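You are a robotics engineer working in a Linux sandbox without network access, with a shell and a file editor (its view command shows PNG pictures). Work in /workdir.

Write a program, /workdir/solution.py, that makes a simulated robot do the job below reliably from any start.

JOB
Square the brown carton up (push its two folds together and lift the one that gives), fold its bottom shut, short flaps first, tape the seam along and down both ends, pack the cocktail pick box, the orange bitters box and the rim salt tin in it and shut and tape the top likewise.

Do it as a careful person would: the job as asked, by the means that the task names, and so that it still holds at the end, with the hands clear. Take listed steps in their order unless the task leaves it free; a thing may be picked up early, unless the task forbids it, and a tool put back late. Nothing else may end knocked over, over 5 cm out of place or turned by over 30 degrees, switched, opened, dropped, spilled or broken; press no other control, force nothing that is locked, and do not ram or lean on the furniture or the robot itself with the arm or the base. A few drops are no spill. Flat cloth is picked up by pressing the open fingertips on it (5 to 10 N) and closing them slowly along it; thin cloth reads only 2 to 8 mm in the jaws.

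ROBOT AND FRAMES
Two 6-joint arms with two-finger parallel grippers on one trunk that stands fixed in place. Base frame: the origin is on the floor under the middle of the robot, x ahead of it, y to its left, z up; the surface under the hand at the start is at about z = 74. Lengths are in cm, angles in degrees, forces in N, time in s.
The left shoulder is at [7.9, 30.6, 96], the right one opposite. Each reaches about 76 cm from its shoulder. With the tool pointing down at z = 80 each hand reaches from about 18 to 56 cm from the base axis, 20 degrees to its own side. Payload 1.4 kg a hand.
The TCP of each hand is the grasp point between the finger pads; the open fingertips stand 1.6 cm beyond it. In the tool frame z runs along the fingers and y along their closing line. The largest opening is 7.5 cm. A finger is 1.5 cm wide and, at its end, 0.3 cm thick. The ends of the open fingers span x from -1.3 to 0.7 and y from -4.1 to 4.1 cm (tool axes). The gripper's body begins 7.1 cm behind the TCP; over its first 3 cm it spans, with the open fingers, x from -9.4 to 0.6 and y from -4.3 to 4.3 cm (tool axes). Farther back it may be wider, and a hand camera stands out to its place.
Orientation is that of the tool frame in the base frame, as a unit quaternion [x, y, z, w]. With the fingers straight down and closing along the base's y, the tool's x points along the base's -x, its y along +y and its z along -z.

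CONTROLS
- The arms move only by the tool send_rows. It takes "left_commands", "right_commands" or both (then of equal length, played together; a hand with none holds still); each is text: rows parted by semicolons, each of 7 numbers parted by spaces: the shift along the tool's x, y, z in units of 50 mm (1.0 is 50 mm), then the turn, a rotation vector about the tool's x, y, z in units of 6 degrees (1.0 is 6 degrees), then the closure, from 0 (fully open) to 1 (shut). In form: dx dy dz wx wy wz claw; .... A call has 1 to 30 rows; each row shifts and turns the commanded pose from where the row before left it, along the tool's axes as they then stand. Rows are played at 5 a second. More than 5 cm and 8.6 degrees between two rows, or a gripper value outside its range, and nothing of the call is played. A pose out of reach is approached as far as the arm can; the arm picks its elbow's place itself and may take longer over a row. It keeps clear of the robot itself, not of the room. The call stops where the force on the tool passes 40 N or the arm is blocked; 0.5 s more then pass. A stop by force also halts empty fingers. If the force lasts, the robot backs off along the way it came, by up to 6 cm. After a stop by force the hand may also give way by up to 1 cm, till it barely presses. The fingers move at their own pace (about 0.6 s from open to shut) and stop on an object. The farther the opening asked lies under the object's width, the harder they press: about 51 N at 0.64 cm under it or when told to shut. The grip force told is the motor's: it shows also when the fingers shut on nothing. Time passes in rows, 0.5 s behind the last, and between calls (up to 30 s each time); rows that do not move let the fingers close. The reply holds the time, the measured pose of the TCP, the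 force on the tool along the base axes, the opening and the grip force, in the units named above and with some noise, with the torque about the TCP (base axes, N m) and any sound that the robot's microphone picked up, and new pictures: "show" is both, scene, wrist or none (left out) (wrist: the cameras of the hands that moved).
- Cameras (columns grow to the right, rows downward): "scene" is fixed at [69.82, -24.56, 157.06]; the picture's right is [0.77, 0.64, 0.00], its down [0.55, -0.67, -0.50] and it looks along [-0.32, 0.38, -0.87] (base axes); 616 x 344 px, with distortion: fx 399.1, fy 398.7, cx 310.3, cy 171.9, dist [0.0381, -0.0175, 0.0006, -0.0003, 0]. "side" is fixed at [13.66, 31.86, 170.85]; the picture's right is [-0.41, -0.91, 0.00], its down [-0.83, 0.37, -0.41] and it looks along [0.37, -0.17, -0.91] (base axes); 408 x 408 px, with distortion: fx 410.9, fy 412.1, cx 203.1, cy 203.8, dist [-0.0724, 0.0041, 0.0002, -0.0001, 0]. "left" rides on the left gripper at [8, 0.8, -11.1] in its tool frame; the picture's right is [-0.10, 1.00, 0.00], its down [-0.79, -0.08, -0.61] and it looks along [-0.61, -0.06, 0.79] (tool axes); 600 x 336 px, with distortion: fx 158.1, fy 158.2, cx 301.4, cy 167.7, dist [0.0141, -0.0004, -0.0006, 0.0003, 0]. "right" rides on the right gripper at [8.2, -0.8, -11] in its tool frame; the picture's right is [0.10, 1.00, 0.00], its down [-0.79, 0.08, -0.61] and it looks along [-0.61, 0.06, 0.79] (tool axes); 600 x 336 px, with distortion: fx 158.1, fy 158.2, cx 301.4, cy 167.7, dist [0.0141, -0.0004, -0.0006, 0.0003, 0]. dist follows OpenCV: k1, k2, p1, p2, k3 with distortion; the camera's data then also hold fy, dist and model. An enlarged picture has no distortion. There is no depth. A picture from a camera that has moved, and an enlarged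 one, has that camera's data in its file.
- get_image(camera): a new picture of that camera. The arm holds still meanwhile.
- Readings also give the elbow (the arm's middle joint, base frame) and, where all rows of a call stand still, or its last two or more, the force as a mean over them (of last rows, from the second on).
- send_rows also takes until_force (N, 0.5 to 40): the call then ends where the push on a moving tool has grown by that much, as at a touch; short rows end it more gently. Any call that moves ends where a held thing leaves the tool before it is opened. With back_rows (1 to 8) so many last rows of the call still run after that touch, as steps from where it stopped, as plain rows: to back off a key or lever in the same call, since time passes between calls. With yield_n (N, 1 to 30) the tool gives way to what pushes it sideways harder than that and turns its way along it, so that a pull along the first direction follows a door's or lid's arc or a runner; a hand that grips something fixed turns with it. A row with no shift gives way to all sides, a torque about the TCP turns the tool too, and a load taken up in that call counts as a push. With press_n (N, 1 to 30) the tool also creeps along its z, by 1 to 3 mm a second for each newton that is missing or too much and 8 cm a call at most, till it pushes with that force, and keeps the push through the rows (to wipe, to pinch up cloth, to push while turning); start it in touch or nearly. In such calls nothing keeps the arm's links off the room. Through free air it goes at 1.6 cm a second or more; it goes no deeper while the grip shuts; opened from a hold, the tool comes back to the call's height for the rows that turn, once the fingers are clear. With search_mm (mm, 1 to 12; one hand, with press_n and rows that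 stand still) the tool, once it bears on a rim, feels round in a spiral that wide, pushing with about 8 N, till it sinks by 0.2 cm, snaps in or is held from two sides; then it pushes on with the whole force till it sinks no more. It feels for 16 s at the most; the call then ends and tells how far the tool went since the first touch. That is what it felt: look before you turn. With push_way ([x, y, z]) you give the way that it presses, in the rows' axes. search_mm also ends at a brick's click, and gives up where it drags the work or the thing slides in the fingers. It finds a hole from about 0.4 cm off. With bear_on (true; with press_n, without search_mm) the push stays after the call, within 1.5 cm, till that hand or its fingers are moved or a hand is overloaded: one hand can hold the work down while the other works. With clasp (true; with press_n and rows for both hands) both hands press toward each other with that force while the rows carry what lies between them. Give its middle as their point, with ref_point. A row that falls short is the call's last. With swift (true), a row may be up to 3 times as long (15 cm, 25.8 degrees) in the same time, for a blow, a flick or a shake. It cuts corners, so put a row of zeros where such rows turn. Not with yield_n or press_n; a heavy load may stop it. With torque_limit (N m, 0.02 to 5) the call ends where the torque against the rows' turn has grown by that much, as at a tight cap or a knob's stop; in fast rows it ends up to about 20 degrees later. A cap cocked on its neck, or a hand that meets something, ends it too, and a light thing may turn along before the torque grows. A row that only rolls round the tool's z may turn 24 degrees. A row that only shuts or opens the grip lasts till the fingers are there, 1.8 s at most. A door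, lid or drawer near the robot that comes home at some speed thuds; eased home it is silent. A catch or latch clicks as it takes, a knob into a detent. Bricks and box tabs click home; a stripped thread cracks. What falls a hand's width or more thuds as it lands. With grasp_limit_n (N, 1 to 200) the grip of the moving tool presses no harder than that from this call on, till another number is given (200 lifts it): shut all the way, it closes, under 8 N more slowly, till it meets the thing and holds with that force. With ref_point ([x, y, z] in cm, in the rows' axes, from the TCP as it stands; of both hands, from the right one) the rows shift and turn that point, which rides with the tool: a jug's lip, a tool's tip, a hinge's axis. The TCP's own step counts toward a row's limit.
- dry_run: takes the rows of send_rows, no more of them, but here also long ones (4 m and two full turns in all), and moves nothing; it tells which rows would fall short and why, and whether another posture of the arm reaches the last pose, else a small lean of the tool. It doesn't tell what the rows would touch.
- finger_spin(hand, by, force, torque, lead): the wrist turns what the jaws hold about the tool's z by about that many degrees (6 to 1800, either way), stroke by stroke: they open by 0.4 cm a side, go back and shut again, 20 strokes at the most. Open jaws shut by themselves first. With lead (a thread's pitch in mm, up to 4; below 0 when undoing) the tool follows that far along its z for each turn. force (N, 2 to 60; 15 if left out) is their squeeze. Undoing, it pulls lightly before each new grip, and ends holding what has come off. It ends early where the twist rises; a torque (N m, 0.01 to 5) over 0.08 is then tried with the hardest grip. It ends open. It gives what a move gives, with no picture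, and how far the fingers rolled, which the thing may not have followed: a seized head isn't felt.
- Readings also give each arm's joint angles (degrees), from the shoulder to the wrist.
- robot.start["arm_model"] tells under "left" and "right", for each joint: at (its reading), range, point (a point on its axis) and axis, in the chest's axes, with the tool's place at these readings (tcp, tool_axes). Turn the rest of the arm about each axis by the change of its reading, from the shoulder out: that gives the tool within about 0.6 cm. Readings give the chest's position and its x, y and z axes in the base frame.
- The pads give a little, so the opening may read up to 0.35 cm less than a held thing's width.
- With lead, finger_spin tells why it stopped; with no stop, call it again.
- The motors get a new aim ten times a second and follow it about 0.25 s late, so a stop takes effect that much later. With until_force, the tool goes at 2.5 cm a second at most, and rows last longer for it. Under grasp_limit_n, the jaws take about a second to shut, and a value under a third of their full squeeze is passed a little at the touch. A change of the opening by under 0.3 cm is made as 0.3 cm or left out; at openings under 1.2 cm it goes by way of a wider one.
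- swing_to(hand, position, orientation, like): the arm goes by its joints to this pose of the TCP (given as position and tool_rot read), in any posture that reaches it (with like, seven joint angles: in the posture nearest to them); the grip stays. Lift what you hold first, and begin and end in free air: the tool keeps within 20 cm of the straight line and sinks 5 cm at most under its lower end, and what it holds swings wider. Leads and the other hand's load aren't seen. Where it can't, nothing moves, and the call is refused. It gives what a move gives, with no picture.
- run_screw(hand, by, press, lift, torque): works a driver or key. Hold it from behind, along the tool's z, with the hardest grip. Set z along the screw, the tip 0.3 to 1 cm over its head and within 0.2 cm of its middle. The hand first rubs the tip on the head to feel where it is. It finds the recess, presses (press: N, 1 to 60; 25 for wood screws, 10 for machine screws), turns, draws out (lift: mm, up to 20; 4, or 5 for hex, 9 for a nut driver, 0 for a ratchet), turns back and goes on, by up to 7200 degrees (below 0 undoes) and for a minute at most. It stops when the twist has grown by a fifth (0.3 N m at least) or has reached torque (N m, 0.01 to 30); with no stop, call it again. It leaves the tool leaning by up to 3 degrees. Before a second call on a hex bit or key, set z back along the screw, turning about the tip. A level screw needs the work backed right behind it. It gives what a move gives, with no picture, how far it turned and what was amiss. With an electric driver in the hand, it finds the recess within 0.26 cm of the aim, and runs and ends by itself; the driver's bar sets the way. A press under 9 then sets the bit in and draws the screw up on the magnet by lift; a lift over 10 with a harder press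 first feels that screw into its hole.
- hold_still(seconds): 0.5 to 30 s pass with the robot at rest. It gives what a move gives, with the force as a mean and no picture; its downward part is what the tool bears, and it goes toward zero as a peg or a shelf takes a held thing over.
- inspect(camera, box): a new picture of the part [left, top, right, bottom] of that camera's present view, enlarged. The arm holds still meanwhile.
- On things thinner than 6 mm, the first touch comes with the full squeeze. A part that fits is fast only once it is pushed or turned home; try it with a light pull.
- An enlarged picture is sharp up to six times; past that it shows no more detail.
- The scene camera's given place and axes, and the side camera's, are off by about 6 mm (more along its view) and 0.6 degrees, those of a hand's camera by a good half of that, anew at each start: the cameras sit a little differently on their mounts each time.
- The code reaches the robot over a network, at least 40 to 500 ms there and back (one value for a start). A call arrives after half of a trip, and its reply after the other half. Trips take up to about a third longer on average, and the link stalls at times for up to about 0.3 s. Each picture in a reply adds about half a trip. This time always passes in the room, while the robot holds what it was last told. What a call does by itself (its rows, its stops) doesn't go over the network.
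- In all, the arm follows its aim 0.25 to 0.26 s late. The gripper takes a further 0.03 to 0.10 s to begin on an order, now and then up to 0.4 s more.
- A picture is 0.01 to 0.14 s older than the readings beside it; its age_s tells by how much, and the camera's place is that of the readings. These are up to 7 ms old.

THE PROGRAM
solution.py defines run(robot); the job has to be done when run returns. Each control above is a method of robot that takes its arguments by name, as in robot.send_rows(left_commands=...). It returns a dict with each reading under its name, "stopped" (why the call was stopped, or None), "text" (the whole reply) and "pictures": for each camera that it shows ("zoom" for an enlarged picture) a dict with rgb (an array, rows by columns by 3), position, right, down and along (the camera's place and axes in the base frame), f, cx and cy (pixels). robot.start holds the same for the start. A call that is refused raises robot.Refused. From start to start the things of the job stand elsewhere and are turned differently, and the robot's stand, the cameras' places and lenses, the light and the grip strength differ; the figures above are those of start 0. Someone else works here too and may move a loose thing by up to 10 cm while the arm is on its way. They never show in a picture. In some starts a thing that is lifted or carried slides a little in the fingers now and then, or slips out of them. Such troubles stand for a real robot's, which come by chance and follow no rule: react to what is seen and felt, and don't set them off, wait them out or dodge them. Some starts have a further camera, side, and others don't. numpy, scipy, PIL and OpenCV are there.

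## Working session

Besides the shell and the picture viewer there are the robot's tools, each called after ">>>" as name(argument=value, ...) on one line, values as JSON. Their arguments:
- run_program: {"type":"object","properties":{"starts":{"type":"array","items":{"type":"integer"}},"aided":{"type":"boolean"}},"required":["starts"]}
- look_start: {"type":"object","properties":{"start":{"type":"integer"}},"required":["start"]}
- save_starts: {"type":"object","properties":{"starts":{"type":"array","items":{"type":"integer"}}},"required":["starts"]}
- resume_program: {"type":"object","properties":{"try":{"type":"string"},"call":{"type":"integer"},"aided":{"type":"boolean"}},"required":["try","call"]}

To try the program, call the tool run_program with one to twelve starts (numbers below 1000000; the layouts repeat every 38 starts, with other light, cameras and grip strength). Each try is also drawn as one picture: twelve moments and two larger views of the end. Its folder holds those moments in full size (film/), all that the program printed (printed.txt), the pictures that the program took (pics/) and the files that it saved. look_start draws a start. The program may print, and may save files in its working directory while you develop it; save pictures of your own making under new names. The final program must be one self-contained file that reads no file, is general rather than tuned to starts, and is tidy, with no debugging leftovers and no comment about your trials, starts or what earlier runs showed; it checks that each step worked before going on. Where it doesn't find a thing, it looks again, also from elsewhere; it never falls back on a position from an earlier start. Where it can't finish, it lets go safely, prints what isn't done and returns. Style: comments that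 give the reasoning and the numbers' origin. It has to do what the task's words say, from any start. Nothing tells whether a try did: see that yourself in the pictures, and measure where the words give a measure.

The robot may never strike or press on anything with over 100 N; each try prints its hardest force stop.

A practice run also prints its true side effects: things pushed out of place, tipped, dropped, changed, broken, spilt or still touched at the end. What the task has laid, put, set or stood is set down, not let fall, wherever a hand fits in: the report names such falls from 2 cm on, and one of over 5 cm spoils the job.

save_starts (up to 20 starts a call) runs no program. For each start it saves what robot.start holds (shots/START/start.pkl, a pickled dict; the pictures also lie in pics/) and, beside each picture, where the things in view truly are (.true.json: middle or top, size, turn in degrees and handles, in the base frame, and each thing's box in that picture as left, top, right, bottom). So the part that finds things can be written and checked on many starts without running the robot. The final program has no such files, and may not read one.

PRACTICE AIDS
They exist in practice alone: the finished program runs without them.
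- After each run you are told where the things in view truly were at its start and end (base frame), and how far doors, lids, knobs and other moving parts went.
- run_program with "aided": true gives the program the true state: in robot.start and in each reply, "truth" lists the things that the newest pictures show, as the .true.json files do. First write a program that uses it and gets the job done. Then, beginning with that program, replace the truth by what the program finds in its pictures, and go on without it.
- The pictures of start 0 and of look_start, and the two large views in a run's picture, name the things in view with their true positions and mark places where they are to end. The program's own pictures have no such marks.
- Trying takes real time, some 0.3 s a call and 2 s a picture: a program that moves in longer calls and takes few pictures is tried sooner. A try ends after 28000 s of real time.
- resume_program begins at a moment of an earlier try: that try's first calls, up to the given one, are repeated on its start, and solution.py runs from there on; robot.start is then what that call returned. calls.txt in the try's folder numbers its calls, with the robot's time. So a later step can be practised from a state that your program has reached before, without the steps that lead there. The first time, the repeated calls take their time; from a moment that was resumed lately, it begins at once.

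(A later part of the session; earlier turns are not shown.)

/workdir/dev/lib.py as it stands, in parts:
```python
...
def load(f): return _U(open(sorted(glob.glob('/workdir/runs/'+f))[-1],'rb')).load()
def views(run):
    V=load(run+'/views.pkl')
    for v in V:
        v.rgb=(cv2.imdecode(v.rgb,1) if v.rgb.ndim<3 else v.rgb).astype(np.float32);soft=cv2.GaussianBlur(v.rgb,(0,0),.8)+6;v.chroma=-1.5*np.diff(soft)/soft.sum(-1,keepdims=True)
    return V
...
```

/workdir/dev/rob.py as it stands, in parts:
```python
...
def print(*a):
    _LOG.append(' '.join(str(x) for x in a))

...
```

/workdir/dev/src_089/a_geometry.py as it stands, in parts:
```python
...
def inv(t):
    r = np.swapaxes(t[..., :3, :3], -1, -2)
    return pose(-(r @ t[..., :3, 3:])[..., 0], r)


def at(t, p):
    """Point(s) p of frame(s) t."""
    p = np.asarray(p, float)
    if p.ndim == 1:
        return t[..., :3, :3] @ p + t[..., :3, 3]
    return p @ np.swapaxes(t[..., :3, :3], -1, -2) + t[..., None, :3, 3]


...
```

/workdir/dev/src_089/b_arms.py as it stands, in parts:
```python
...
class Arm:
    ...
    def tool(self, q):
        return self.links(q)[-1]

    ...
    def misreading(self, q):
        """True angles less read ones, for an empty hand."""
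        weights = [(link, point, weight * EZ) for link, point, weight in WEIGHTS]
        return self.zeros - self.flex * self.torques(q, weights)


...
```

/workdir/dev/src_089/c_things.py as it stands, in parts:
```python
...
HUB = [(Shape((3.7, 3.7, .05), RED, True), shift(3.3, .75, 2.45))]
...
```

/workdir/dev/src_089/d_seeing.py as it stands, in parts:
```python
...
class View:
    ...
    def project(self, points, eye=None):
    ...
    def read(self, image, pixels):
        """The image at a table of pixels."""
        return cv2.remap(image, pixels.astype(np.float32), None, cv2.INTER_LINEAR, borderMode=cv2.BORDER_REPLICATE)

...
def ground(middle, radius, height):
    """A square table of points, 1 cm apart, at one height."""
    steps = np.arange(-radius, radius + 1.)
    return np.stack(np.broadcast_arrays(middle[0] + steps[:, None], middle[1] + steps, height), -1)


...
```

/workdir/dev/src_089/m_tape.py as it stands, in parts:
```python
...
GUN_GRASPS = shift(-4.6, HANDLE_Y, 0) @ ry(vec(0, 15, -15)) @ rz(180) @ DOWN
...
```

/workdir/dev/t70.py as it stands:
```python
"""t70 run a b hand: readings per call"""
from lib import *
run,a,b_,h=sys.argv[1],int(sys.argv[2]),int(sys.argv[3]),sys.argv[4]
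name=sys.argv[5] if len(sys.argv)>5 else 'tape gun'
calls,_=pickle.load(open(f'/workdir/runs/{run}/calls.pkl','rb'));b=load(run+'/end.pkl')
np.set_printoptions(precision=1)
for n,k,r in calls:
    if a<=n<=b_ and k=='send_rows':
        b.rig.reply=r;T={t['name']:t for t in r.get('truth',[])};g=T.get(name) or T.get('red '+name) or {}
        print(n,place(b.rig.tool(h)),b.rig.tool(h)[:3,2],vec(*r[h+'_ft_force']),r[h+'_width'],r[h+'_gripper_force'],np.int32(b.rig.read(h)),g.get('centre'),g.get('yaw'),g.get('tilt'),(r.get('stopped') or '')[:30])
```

View /workdir/view/p.png

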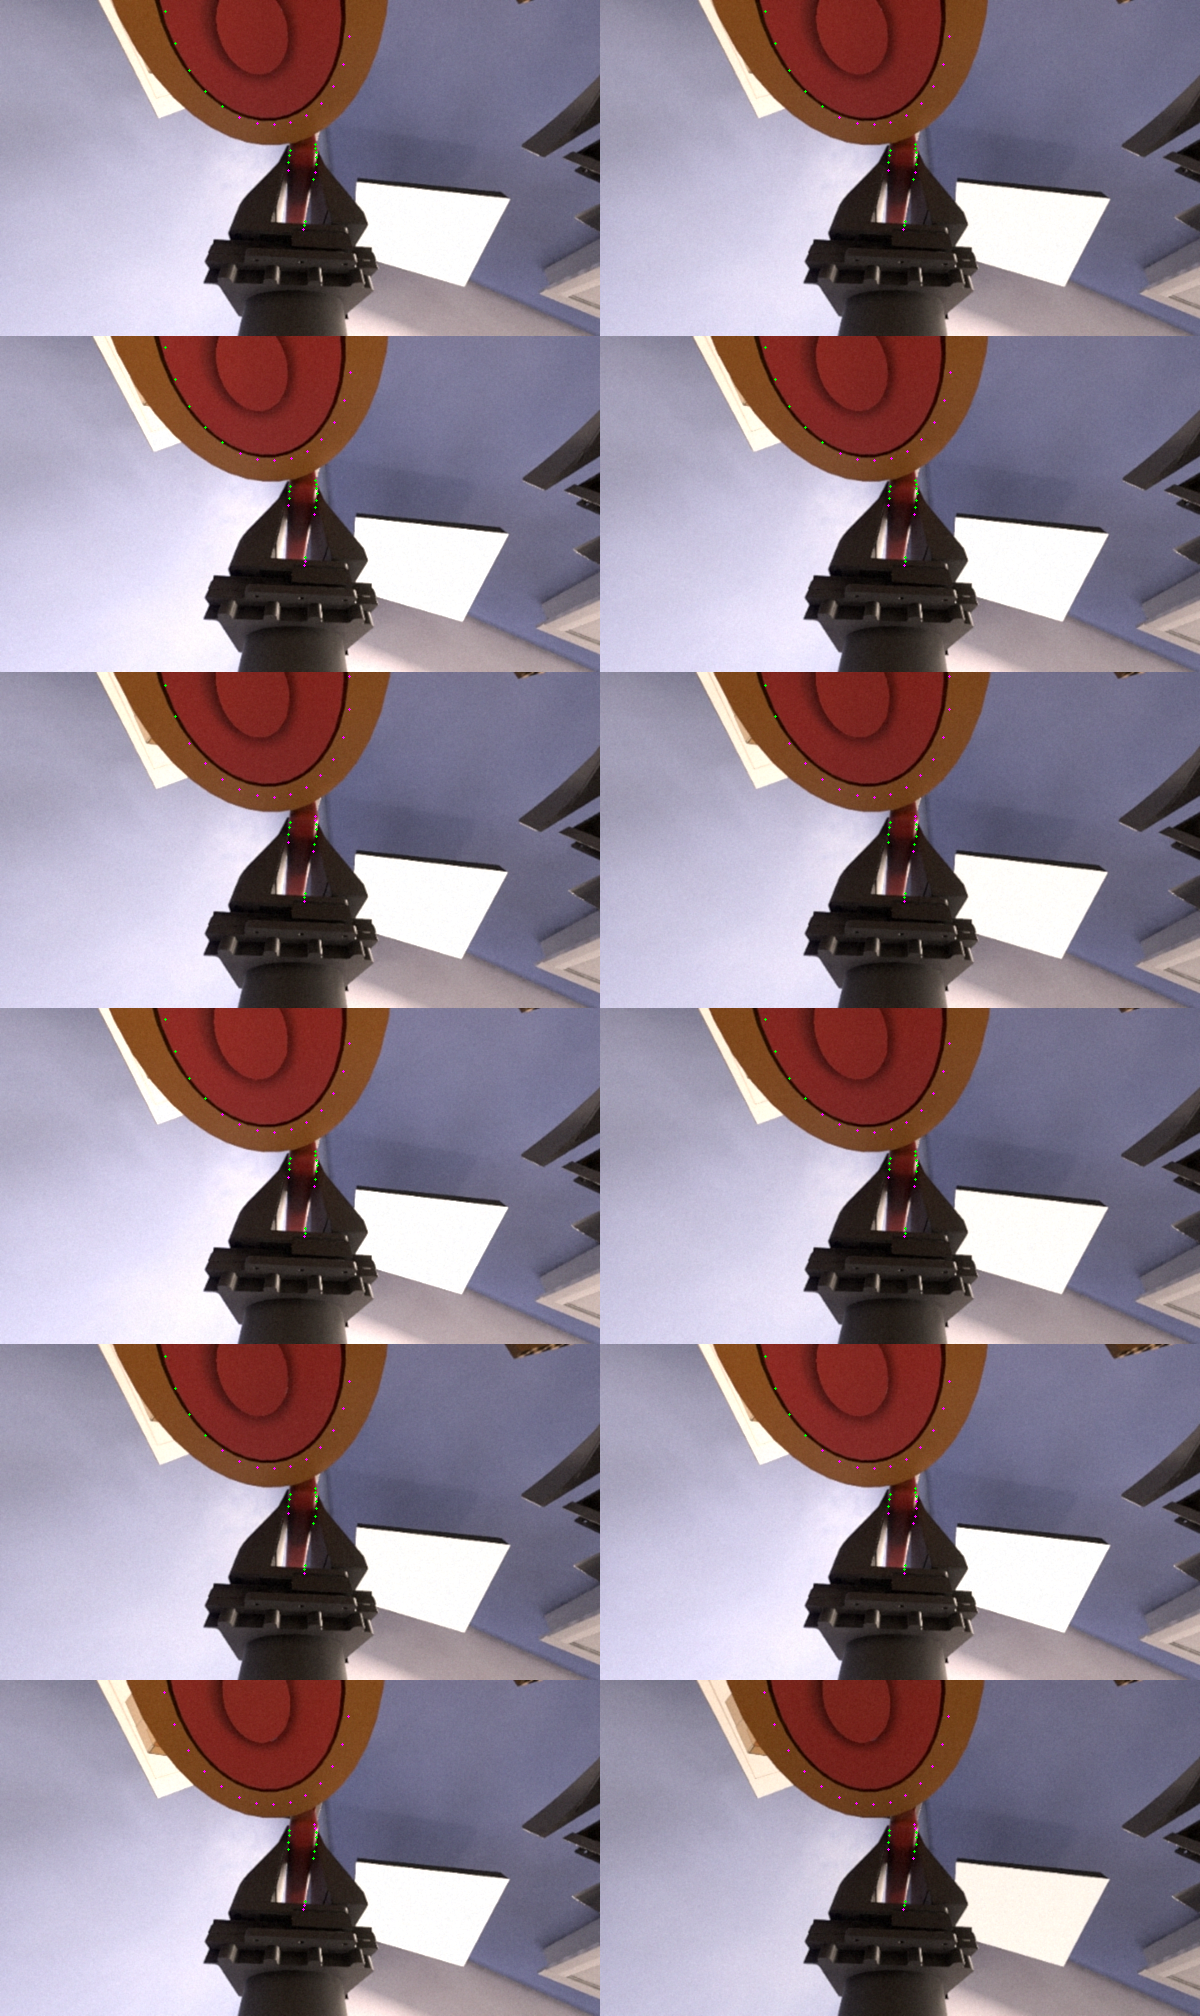

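```bash
cd /workdir/dev && cat > t72.py <<'E'
"""the gun's seat in the hand, by the hand camera"""
from lib import *
for run in sorted(sum((glob.glob('/workdir/runs/'+r+'*/views.pkl') for r in sys.argv[1:]),[])):
    run=run[14:-10];V=load(run+'/views.pkl');b=load(run+'/end.pkl');out=[];last=0
    for v in V:
        if v.camera!='right' or not 1.9<v.stance['right'][1]<2.4 or v.call==last+1: continue
        last=v.call
        v.rgb=cv2.imdecode(v.rgb,1).astype(np.float32);soft=cv2.GaussianBlur(v.rgb,(0,0),.8)+6;v.chroma=-1.5*np.diff(soft)/soft.sum(-1,keepdims=True)
        arm=b.rig.arms['right'];read=v.stance['right'][0];tool=arm.tool(read+arm.misreading(read))
        for g in GUN_GRASPS[:3 if '126' in run else 1]:
            pts=at(tool@inv(g)@HUB[0][1],ground((0,0),27,0)[:28]/5);c=v.read(v.chroma,v.project(pts))@(1,-1)
            out.append('%.1f'%((c>.28).sum(1).max()/5))
        out.append('(%.2f %.2f)'%(np.median(c[-8:,22:33]),c[3:8,27].min()))
    print(run[9:],*out,end='; ')
E
python3 t72.py 080 086 087 089; echo; ./A 089_start169 259 285 250;  python3 t70.py 089_start169 268 276 right | cut -c1-150;  ./A 089_start175 275 533 130
```

```text
38 7.2 (0.55 0.06) 6.8 (0.55 0.04) 7.0 (0.55 0.05); 39 7.4 (0.53 0.01) 7.4 (0.53 0.01) 7.4 (0.54 0.00) 7.0 (0.54 0.01); 40 7.4 (0.54 0.07) 7.4 (0.53 0.06); 42 7.4 (0.58 0.04) 7.0 (0.51 0.03); 43 7.4 (0.50 0.07) 7.2 (0.53 0.05); 44 7.4 (0.56 0.02) 7.0 (0.55 0.03); 45 7.4 (0.50 0.07) 7.4 (0.50 0.07) 7.2 (0.51 0.07) 7.4 (0.51 0.07) 7.2 (0.51 0.08) 7.4 (0.50 0.07) 7.4 (0.50 0.07) 7.4 (0.50 0.07) 7.2 (0.51 0.07) 7.0 (0.48 0.08) 7.0 (0.50 0.07) 7.0 (0.50 0.07); 46 7.6 (0.55 0.07) 7.4 (0.52 0.07); 48 7.4 (0.51 0.08) 7.4 (0.57 0.07); 49 7.4 (0.55 0.02) 7.6 (0.52 0.04) 7.6 (0.52 0.03) 7.4 (0.52 0.03) 7.4 (0.51 0.04); 51 8.0 (0.54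 0.04); 52 7.4 (0.48 0.02) 7.2 (0.52 0.02); 116 7.4 (0.56 0.07) 7.6 (0.52 0.08); 117 7.8 (0.47 0.08) 7.4 (0.47 0.07) 7.6 (0.52 0.05); 126 9.6 7.6 10.0 (0.51 0.42) 9.6 7.6 10.0 (0.51 0.41); 130 7.4 (0.59 0.07) 7.2 (0.60 0.07); 133 7.6 (0.56 0.05) 7.6 (0.55 0.07); 136 7.4 (0.53 0.06) 7.4 (0.53 0.04); 138 7.4 (0.51 0.06) 7.4 (0.55 0.05); 139; 142 7.8 (0.54 0.08); 143 7.6 (0.53 0.04) 7.4 (0.55 0.05) 7.6 (0.52 0.02); 144 7.2 (0.54 0.05) 7.4 (0.53 0.05); 151 7.4 (0.53 0.06) 7.2 (0.54 0.03); 126; 139 7.8 (0.51 0.04) 7.6 (0.50 0.04); 142 7.6 (0.54 0.07) 7.4 (0.56 0.06); 152 7.4 (0.56 0.08) 7.2 (0.56 0.07); 153 7.4 (0.54 0.06) 7.4 (0.55 0.03); 156 7.4 (0.51 0.04) 7.6 (0.54 0.02); 157 7.6 (0.53 0.05) 7.4 (0.55 0.06); 158 7.2 (0.56 0.05); 159 7.2 (0.53 0.04) 7.4 (0.52 0.06); 160 7.6 (0.59 0.10) 7.6 (0.58 0.08) 1.6 (0.02 0.00); 162 7.6 (0.57 0.09); 163 7.4 (0.56 0.04) 7.8 (0.57 0.03); 158 7.2 (0.56 0.04) 7.6 (0.56 0.04); 160 7.2 (0.58 0.09) 7.2 (0.58 0.08) 7.0 (0.58 0.07) 7.2 (0.58 0.09) 7.2 (0.58 0.09) 6.6 (0.58 0.08); 165 7.4 (0.57 0.05) 7.4 (0.57 0.05) 7.6 (0.57 0.05); 166 7.2 (0.53 0.05) 7.2 (0.51 0.01); 167 7.2 (0.57 0.02) 7.4 (0.52 0.02); 169 7.4 (0.57 0.04) 7.4 (0.58 0.05); 170 7.6 (0.60 0.05) 7.2 (0.57 0.04); 172 7.6 (0.52 0.08) 7.8 (0.54 0.07) 7.4 (0.54 0.07); 173 7.4 (0.49 0.07) 7.4 (0.53 0.06); 175 6.8 (0.53 0.07) 7.4 (0.54 0.07) 7.4 (0.54 0.06) 7.4 (0.54 0.06) 7.4 (0.54 0.07) 7.8 (0.52 0.06); 
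259 look [7. 9. 8.5 8.4 9. 8.5] [0.3 0.] 87.37 [52.1] 0.7 |C 25.1 4.5 86.6 y -94.0 t 90 W - b 94 92 53 53 t - 0 -1 2
259 == s3 tape the bottom 531s cpu 25
259 position -1 0.52 [36.7 -6.6] 120 87
259 fetch tape gun 1 [0. 0. 0] 40.0
259 take tape gun 1.00 right
266 locate tape gun 0.78 1 1.2
272 touched down [-0.6 -0.1 -2.9] [1.1 -1.3 -1.1]
272 MISHAP Blocked"stopped in row 9 right hand: the force on the tool changed by as much as was asked; the commanded pose now lies on the rows line as far along as the tool got" drive:807 < move:788 < set_down:2158 < transfer:2190 < relocate:2220 < w
274 touched down [-0.4 0. -2.9] [3.2 -0.6 0.7]
284 position -1 0.52 [36.7 -6.6] 120 87
284 fetch tape gun 1 [0. 0. 0] 40.0
284 take tape gun 1.00 right
268 [ 27.3 -44.7  77.9] [-0.  0. -1.] [0.3 0.2 1.1] 4.84 0.1 [-27  22 127  29  -3 -31] [33.8, -43.1, 77.8] 1.0 0 
269 [ 27.3 -44.8  77.9] [-0.  0. -1.] [-1.5  1.6  3.6] 2.18 56.9 [-27  23 127  29  -4 -31] [33.8, -42.9, 77.8] 1.0 0 
270 [ 27.5 -44.8  82.8] [ 0.  0. -1.] [-0.2 -0.3 -4.1] 2.15 57.1 [-27  15 123  39  -3 -31] [33.6, -42.9, 79.1] 1.0 6 
271 [ 30.7 -48.4  82.9] [ 0. -0. -1.] [-2.2  0.3 -3. ] 2.15 57.1 [-27  18 118  40  -3 -70] [34.4, -43.6, 79.2] 40.0 7 
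272 [ 30.8 -48.4  80.7] [ 0.  0. -1.] [ 1.1 -1.3 -1.1] 2.15 57.2 [-27  21 120  36  -3 -70] [34.6, -43.3, 77.8] 40.0 0 stopped in row 9 (right hand):
273 [ 27.4 -44.8  82.8] [ 0.  0. -1.] [ 0.5 -0.3 -3.9] 2.15 57.2 [-27  15 123  40  -3 -32] [33.5, -42.8, 79.2] 3.0 6 
274 [ 27.7 -44.9  80.7] [ 0.  0. -1.] [ 3.2 -0.6  0.7] 2.15 56.8 [-27  18 125  35  -3 -32] [33.9, -43.0, 77.8] 2.0 0 stopped in row 10 (right hand)
275 [ 27.6 -45.   80.7] [ 0.  0. -1.] [ 1.3 -0.1  0.2] 2.15 56.6 [-28  18 125  35  -3 -31] [33.9, -43.0, 77.8] 2.0 0 
276 [ 27.6 -44.9  80.7] [ 0.  0. -1.] [-0.1  0.3 -0.4] 4.85 0.1 [-28  18 125  35  -3 -31] [33.9, -43.0, 77.8] 2.0 0 
278 tape it 0.98
287 hub [0.1 0.3 -0.9] 15
295 heard snap rip
301 edge 0 [-0. -0.2 0.]
302 [True np.True_ False False] [-0.1 0.4 0.5] |C 38.4 0.8 86.6 y -17.0 t 90 W 88 b 93 93 90 90 t 0 - 5 -3
303 heard snap
320 look [8.2 6.8] [-0.1 -0.1] 86.95 0.4 |C 38.5 1.2 86.6 y -17.0 t 90 W 88 b 93 93 90 90 t 0 0 2 -1
320 tape ratio 1.96 scene side left right
320 tape ratio 1.01 scene side left right
320 take tape gun 1.00 right
326 locate tape gun 0.67 1 1.4
330 tape it 0.95
338 hub [0.2 0.2 -0.3] 15
342 [False np.True_] [-1. -0. 0.1]
344 heard snap
357 look [8.5 6.8] [-0. 0.2] 87.01 0.4 |C 38.5 1.4 86.6 y -17.0 t 90 W 88 b 93 93 90 90 t 0 0 0 1
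357 tape ratio 1.97 scene side left right
357 tape ratio 1.03 scene side left right
357 take tape gun 0.73 right
362 locate tape gun 0.68 1 1.3
366 tape it 0.94
374 hub [-0.2 0.2 -0.3] 16
378 heard snap rip rip
378 [False np.False_] [-1.1 0.1 0.5]
380 heard snap
393 look [8.7 6.9] [-0.1 0.1] 86.92 0.5 |C 38.5 1.4 86.6 y -17.0 t 90 W 88 b 93 93 90 90 t 0 0 0 1
393 tape ratio 1.96 scene side left right
393 tape ratio 1.03 scene side left right
393 fold it 1.00
411 |C 38.4 1.2 86.6 y -17.0 t 90 W 88 b 93 93 90 90 t 0 0 0 1
416 look [7.3 8.8 7.5 7.3 8.8 7.5] [-0. -0.4] 87.51 [87.1] 0.4 |C 38.4 1.2 86.6 y -17.0 t 90 W 88 b 93 93 90 90 t 0 0 0 1
416 fold it 1.00
434 |C 38.4 1.2 86.6 y -17.0 t 90 W 88 b 93 93 90 90 t 0 0 0 1
439 look [6.8 8.8 6.9 6.8 8.8 7.] [0. 0] 87.68 [83.8] 0.4 |C 38.4 1.2 86.6 y -17.0 t 90 W 88 b 93 93 90 90 t 0 0 0 1
439 MISHAP Troublethe tape does not stick tape_seam:2480
445 take tape gun 0.60 right
451 locate tape gun 0.66 1 1.5
455 tape it 0.87
463 hub [-0.2 0.3 -0.4] 15
467 [False np.True_] [-1.1 0.1 0.4]
469 heard snap
482 look [8.8 6.8] [-0.1 0.] 87.32 0.4 |C 38.3 1.2 86.6 y -17.0 t 90 W 88 b 93 93 90 90 t 0 0 0 1
482 tape ratio 1.96 scene side left right
482 tape ratio 1.03 scene side left right
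482 take tape gun 0.38 right
487 locate tape gun 0.64 1 1.2
491 tape it 0.84
498 hub [-0.3 0.2 -0.4] 16
512 edge 0 [-0.3 0. -0.2]
513 [True np.True_ True True] [-0.3 0.6 0.4] |C 38.1 0.7 86.6 y -17.0 t 90 W 88 b 93 93 90 90 t 0 - 4 -3
514 heard rip snap
530 look [8.1 6.7] [-0.1 0.] 86.81 0.4 |C 38.2 1.1 86.6 y -17.0 t 90 W 88 b 93 93 90 90 t 0 0 1 0
530 tape ratio 2.05 scene side left right
530 tape ratio 2.02 scene side left right
530 tape ratio 2.46 left
533 tape ratio 1.89 right
533 == s4 turn it over 1638s cpu 67
533 carry it 0.60
```

```bash
cd /workdir; ps aux | grep -v grep | grep -E "python|t21" | head; cat /tmp/D.txt 2>/dev/null | cut -c1-200 | tail -40; wc -l src/*.py
```

```text
   130 src/a_geometry.py
   124 src/b_arms.py
   159 src/c_things.py
   224 src/d_seeing.py
    76 src/e_paths.py
   127 src/f_rig.py
   262 src/g_bench.py
   226 src/h_survey.py
   327 src/i_carton.py
   188 src/j_square.py
   165 src/k_fold.py
   240 src/l_handle.py
   238 src/m_tape.py
    91 src/n_pack.py
    42 src/z_job.py
  2619 total
```

```bash
cd /workdir; cat src/m_tape.py
```

```text
# ---------------------------------------------------------------- taping
# The seam's frame lies on the shut flaps, with x the way that the gun travels.

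SEAM = shift(0, 0, HINGE[0] + THICK / 2) @ rz(90)
END, LEG = 10.5 + THICK, 5.5  # the end walls' outer faces, and how far the tape goes down them
# Only with the hand's camera toward its nose can the wrist hang the gun nose down.
# Held square, the gun tapes in the most places; the hand reaches farther if it leans.
GUN_GRASPS = shift(-4.6, HANDLE_Y, 0) @ ry(vec(0, 15, -15)) @ rz(180) @ DOWN
PRESSING = 4  # the number of steps in which the long flaps are pressed shut
EDGE, CUTTING = 3, 4  # at the far end: the step that rounds the edge, and the number of those that finish and cut the tape


def gun_stroke(steps, scene, held, liking):
    """Each step is the roller's (x, z), how far the nose points forward, and the roller's (x, z) force."""
    tools = [SEAM @ shift(x, 0, z) @ ry(-lean) @ aligned_to(-EZ, EY) @ pose(-ROLLER) @ inv(held) for x, z, lean, *_ in steps]
    return Stroke(table_of(tools), len(steps) * [scene], forces=[SEAM[:3, :3] @ (ahead, 0, up) for *_, ahead, up in steps],
                  touch=at(held, ROLLER), cargo=cargo_of(TAPE_GUN, held), liking=liking)


def taping(bench, held):
    """The strokes of the hand that holds the carton and of the gun: at the near end, along the top, at the far end.

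    The tape sticks only under a few newtons, more than the carton's friction on the table takes.
    So the other hand presses on the flaps ahead of the gun at first, and beside it at last.
    """
    upper, lower, r = bench.folds["upper"], bench.folds["lower"], ROLLER_RADIUS
    shut = carton_model(90, SHUT, lower)
    near, far = vec(8, 16, 25), vec(-56, -64, -72)  # so that the gun's frame and its blade clear the end walls
    # At an edge, the roller is let round it before the push changes direction, or it would catch there.
    steps = PRESSING * [(-END - r - 3, -LEG, near, 0, 0)] + [
        (-END - r - .5, -LEG, near, 0, 0), (-END - r, -LEG, near, 4, 0), (-END - r, -3.7, near, 4, 0), (-END - r, -.5, near, 4, 0),
        (-END - r, r, near, 4, 0), (-END + 1.3, r + .2, near, 0, 0), (-END + 1.7, r, near, 0, -7), (-5.5, r, near, 0, -8)]
    y, yaw, pitch, flip = choices((0, 2, 4), (-30, -15, 0, 15, 30), range(-60, 61, 15), (90, 270))
    holding = [(7.2, 7, 0), (7.2, 3.2, 2), (6, 1.7, 10)] + (len(steps) - 3) * [(5, .3, 15)]
    ahead = Stroke(table_of([tips_at(0, y, SEAM[2, 3] + z, rz(yaw) @ rx(pitch) @ rz(flip) @ DOWN) for _, z, _ in holding]),
                   [carton_model(90, np.maximum(upper, fold), lower) for fold in (0, 54, 70)] + (len(steps) - 3) * [shut],
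                   [width for width, *_ in holding], [-force * EZ for *_, force in holding], touching=4, liking=-np.abs(yaw) / 150 - y / 15)
    near_end = ahead, gun_stroke(steps, shut, held, -np.abs(near - 16) / 100)

    steps = [(-5, r, 12, 0, -8), (-1, r, -10, 0, -9), (3.5, r, -35, 0, -8), (8, r, far, 0, -6)]
    top = gun_stroke(steps, shut, held, -np.abs(far + 64) / 100)

    steps = 2 * [(8, r, far, 0, -6)] + [
        (END - .6, r, far, 0, -6), (END + r + .2, -1.5, far, 0, 0), (END + r, -1.8, far, -4, -1), (END + r, -2.8, far, -4, -1),
        (END + r, -LEG, far, -4, 0), (END + r, -LEG, -45, -4, 0), (END + r + .9, -LEG, -26, -3, 0), (END + r + 3.5, -LEG, -26, 0, 0)]
    turn = any_way((8, 22, 38, 52, 66))
    way, x, y = choices(range(len(turn)), (-5.2, 0, 5.2), (-5.5, -2, 2, 6))
    heights = [3] + (len(steps) - 1) * [.3]
    beside = Stroke(table_of([tips_at(x, y, SEAM[2, 3] + z, turn[way.astype(int)]) for z in heights]), len(steps) * [shut],
                    forces=[-14 * (z < 1) * EZ for z in heights], liking=-np.abs(x) / 40 - np.abs(y - 1) / 30)
    return near_end, top, (beside, gun_stroke(steps, shut, held, -np.abs(far + 64) / 100))


def gun_taking(bench, grasp, t):
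    return best_plan(bench, RIGHT, grasping(TAPE_GUN, grasp[None]), t, [TAPE_GUN])


def seam_planner(held, bench):
    """The planner for taping from whichever end is handier. Its plans are those for the near end."""
    (near_end, top, far_end), things = taping(bench, held), (CARTON, TAPE_GUN)

    def plan(frame):
        merit = 1
        for stroke in (far_end[1], near_end[1], top):
            if (merit := min(merit, best_plan(bench, RIGHT, stroke, frame, things)[0])) < 0:
                return -1, ()
        near, plans = both_plans(bench, near_end, frame, things)
        merit = min(merit, near, both_plans(bench, far_end, frame, things, None)[0] if plans else -1)
        return (merit, plans) if merit > 0 else (-1, ())
    return lambda frame: max(plan(frame), plan(frame @ rz(180)), key=first)


def rolled(bench, plans, part):
    """Play these steps, and tell whether the tape was heard running off the roll without parting."""
    bench.rig.heard = ""
    bench.play(plans, part, speed=4)
    return "rip" in bench.rig.heard and "snap" not in bench.rig.heard


def round_edge(bench, plans):
    """The tape's pull may hold the roller back on the far edge. It is urged on until it drops round it."""
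    gun = plans[-1]
    for urge in range(6):
        gun.extra_force = urge * gun.frames[0, :3, :3] @ SEAM[:3, 0]
        bench.play(plans, STEPS[EDGE - (not urge):EDGE + 1], speed=4)
        note('edge', urge, bench.lag(gun, EDGE))
        if bench.lag(gun, EDGE)[2] > -.8:
            break
    gun.extra_force = np.zeros(3)


def has_slid(bench):
    """Tell whether the hand's camera sees the roll's hub more than 1 cm from where the grasp should have it."""
    gun = bench.rig.tool(RIGHT) @ bench.held[RIGHT][1]
    x, _, count = fit(lambda x: moved(gun @ pose(x), HUB), (2, 2, 2), [bench.rig.view(RIGHT)])
    note('hub', x, count)
    return count > 4 and norm(x) > 1


def lay_strip(bench):
    """One pass of the gun. Tells for each stretch of its way whether the tape has run in one piece."""
    held = bench.held[RIGHT][1]
    holder, gun = plans = begin(bench, seam_planner(held, bench), "tape it")
    (_, top, far_end), frame = taping(bench, held), gun.frames[0]
    along, last = best_plan(bench, RIGHT, top, frame)[1], both_plans(bench, far_end, frame, most=None)[1]
    if not along or not last:
        raise Trouble("the gun cannot get along the seam")
    if has_slid(bench):
        raise Trouble("the gun has slid in the fingers")
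    bench.play(plans, STEPS[:PRESSING], speed=4)
    bench.play(plans, STEPS[PRESSING:PRESSING + 3], speed=3)  # the tape parts and starts anew where it leaves the bottom's strip
    ran = [rolled(bench, plans, STEPS[PRESSING + 3:PRESSING + 4]), rolled(bench, plans, STEPS[PRESSING + 4:])]
    ran[-1] &= norm(bench.lag(gun, -1)) < 3
    if not all(ran):
        note(ran, bench.lag(gun, -1))
        gun.frames, gun.extra_force = gun.frames @ pose(SEAM[:3, :3] @ (-1, 0, 1.2)), -gun.forces()  # backward, the roller would dig in
        bench.play([gun], STEPS[::-1])
        bench.play([holder], STEPS[:1])
        return ran
    set_carton(bench, upper=SHUT)
    bench.play([holder], STEPS[:1])
    bench.stand_by(LEFT, along[0])
    ran.append(rolled(bench, along, STEPS[:]))
    holder, gun = last
    bench.grip({LEFT: 0})
    bench.play([gun], STEPS[:1])
    try:
        bench.go(LEFT, bench.postures(holder)[0])
    except Trouble:  # the tape has to be cut, held or not
        last = [gun]
    bench.play(last, STEPS[:2], speed=4)
    round_edge(bench, last)
    bench.play(last, STEPS[EDGE + 1:-CUTTING], speed=4)
    ran.append("snap" not in bench.rig.heard)
    note(ran, bench.lag(gun, -CUTTING - 1), ctruth())
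    with contextlib.suppress(Blocked):  # the robot may leave out the last bit, where the arms are closest
        bench.play(last, STEPS[-CUTTING:], speed=4)
    with bench.attempt(last):
        if holder in last:
            bench.play([holder], STEPS[:1])
        bench.stand_by(LEFT, gun)
    return ran


def shows_tape(bench, views, face, along):
    """Tell whether a band along the x of this face of the carton is of a clearly stronger colour than the card beside it.

    If the views do not show the face, a hand's camera is brought round to it. What none can see is given the benefit of the doubt.
    """
    face, (x, y) = bench.poses[CARTON] @ face, np.meshgrid(along, (-1.2, 1.2, -5, 5))
    points, middle, side = at(face, np.stack([x, y, 0 * x], -1)), at(face, np.mean(along) * EX), face[:3, 2]

    def more_views():
        for slant, hand in itertools.product((55, 74), HANDS):
            for posture in lookouts(bench, hand, middle, 2, side, slant):
                with contextlib.suppress(Trouble):
                    bench.go(hand, posture)
                    view = bench.rig.view(hand)
                    bench.stand_by(hand)
                    yield [view]

    for some in itertools.chain([views], more_views()):
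        if some := [view for view in some if unit(place(view.eye) - middle) @ side > cos(75)]:
            strength = np.ma.array([norm(view.read(view.chroma, view.project(points))) for view in some],
                                   mask=[~view.shows(points, bench.solids(CARTON)) for view in some])
            ratios = strength[:, :2] / np.ma.median(strength[:, 2:], (1, 2), keepdims=True)
            if ratios.count() > len(along):
                note('tape ratio', float(np.ma.median(ratios)), *[view.camera for view in some])
                return np.ma.median(ratios) > 1.2
    note('tape unseen')
    return True


def is_taped(bench):
    views = look(bench, alternatives=[dict(upper=(54, 90, 54, 90))])
    halves = [(rz(turn) @ SEAM, np.arange(1, 10., 2)) for turn in (0, 180)]
    legs = [(face @ shift(END, 0, 0) @ ry(90), np.linspace(2.5, 3.7, 5)) for face, _ in halves]
    return all(shows_tape(bench, views, *band) for band in halves + legs)


def side_by_side(bench, grasp, frame, t):
    """The plan for taking the gun in the pose t, with the carton in that frame."""
    balls = BALLS[TAPE_GUN]
    if (gaps(at(t, balls[:, :3]), moved(frame, bench.models[CARTON])) - balls[:, 3]).min() < 1:
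        return -1, ()
    return gun_taking(supposing(bench, {CARTON: frame}), grasp, t)


def station_planner(grasp, rests, bench):
    """The planner for taping in a place that leaves the gun free to be taken in all the poses of some rest."""
    seam = seam_planner(inv(grasp), bench)

    def plan(frame):
        merit, plans = seam(frame)
        free = plans and any(all(side_by_side(bench, grasp, frame, t)[1] for t in rest) for rest in rests)
        return (merit, plans) if free else (-1, ())
    return plan


def lay_out(bench):
    """Bring the gun and the carton to places that suit one way of holding the gun. Returns the planner for taking it so."""
    for grasp in GUN_GRASPS:
        taking = functools.partial(gun_taking, bench, grasp)
        if taking(bench.poses[TAPE_GUN])[0] < .3:  # the gun is moved first, since the carton may hem it in
            judges, gunless = judges_of_place(bench, TAPE_GUN, taking), supposing(bench, {TAPE_GUN: AWAY})
            rests = (t @ MISSES for t in resting_places(bench, TAPE_GUN) if all(judge(t) > .3 for judge in judges))
            planning = functools.partial(station_planner, grasp, list(itertools.islice(rests, 60)))
            spot = working_place(gunless, planning)
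            if planning(gunless)(spot)[1]:
                within_reach(bench, TAPE_GUN, functools.partial(side_by_side, bench, grasp, spot))
        t = bench.poses[TAPE_GUN]
        if taking(t)[1] and position(bench, functools.partial(station_planner, grasp, [[t]]))(bench.poses[CARTON])[1]:
            return taking
    raise Trouble("there is no room for taping")


def tape_seam(bench):
    for _ in range(3):
        fold_shut(bench)
        rest, = reach_for(bench, TAPE_GUN, lay_out(bench))
        take(bench, TAPE_GUN, rest)
        ran = lay_strip(bench)
        set_down(bench, rest)
        bench.draw_back()
        if is_taped(bench) and all(ran):
            set_carton(bench, upper=SHUT)
            return
        if upright(bench) and not any(ran):  # a flap may stand up farther than the pictures tell
            fold_pair(bench, {0: LEVEL, 2: LEVEL})
    raise Trouble("the tape does not stick")


def put_gun_back(bench):
    home, t = bench.homes[TAPE_GUN], bench.poses[TAPE_GUN]
    if norm(place(t) - place(home)) > 2 or abs(wrap(heading(t) - heading(home))) > 12:
        transfer(bench, TAPE_GUN, home)
```

```bash
cd /workdir; cut -c1-160 /tmp/d0.txt | tail -22; cut -c1-160 /tmp/d1.txt | tail -22; cat dev/D
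```

```text
0 carries 7 fetches 1  86s
2 carries 6 fetches 2  130s
4 carries 7 fetches 2  626s
6 carries 6 fetches 1  1031s
8 carries 9 fetches 1  207s
10 carries 8 fetches 1  125s
12 carries 10 fetches 1  286s
14 carries 10 fetches 1  180s
16 carries 10 fetches 1  219s
18 carries 7 fetches 1  183s
20 carries 9 fetches 1  133s
1 carries 8 fetches 1  78s
3 carries 7 fetches 3  129s
5 carries 8 fetches 1  577s
7 carries 9 fetches 1  273s
9 carries 0 fetches 0  s1 TTHE HANDS CANNOT GET AT THE CARTON TO SQUARE begin<sq 59s
11 carries 7 fetches 1  720s
13 carries 7 fetches 1  421s
15 carries 7 fetches 1  214s
17 carries 7 fetches 1  405s
19 carries 9 fetches 3  86s
21 carries 10 fetches 1  96s
23 carries 8 fetches 1  64s
25 carries 9 fetches 2  77s
27 carries 10 fetches 1  76s
#!/bin/bash
# dry job on all layouts
cd /workdir/dev; python3 t21.py 0 > /tmp/d0.txt 2>&1 & python3 t21.py 1 > /tmp/d1.txt 2>&1; wait; sort -n /tmp/d0.txt /tmp/d1.txt | sed 's/carries /c/; s/fetches /f/' | tr '\n' ';' | tr -s ' '
```

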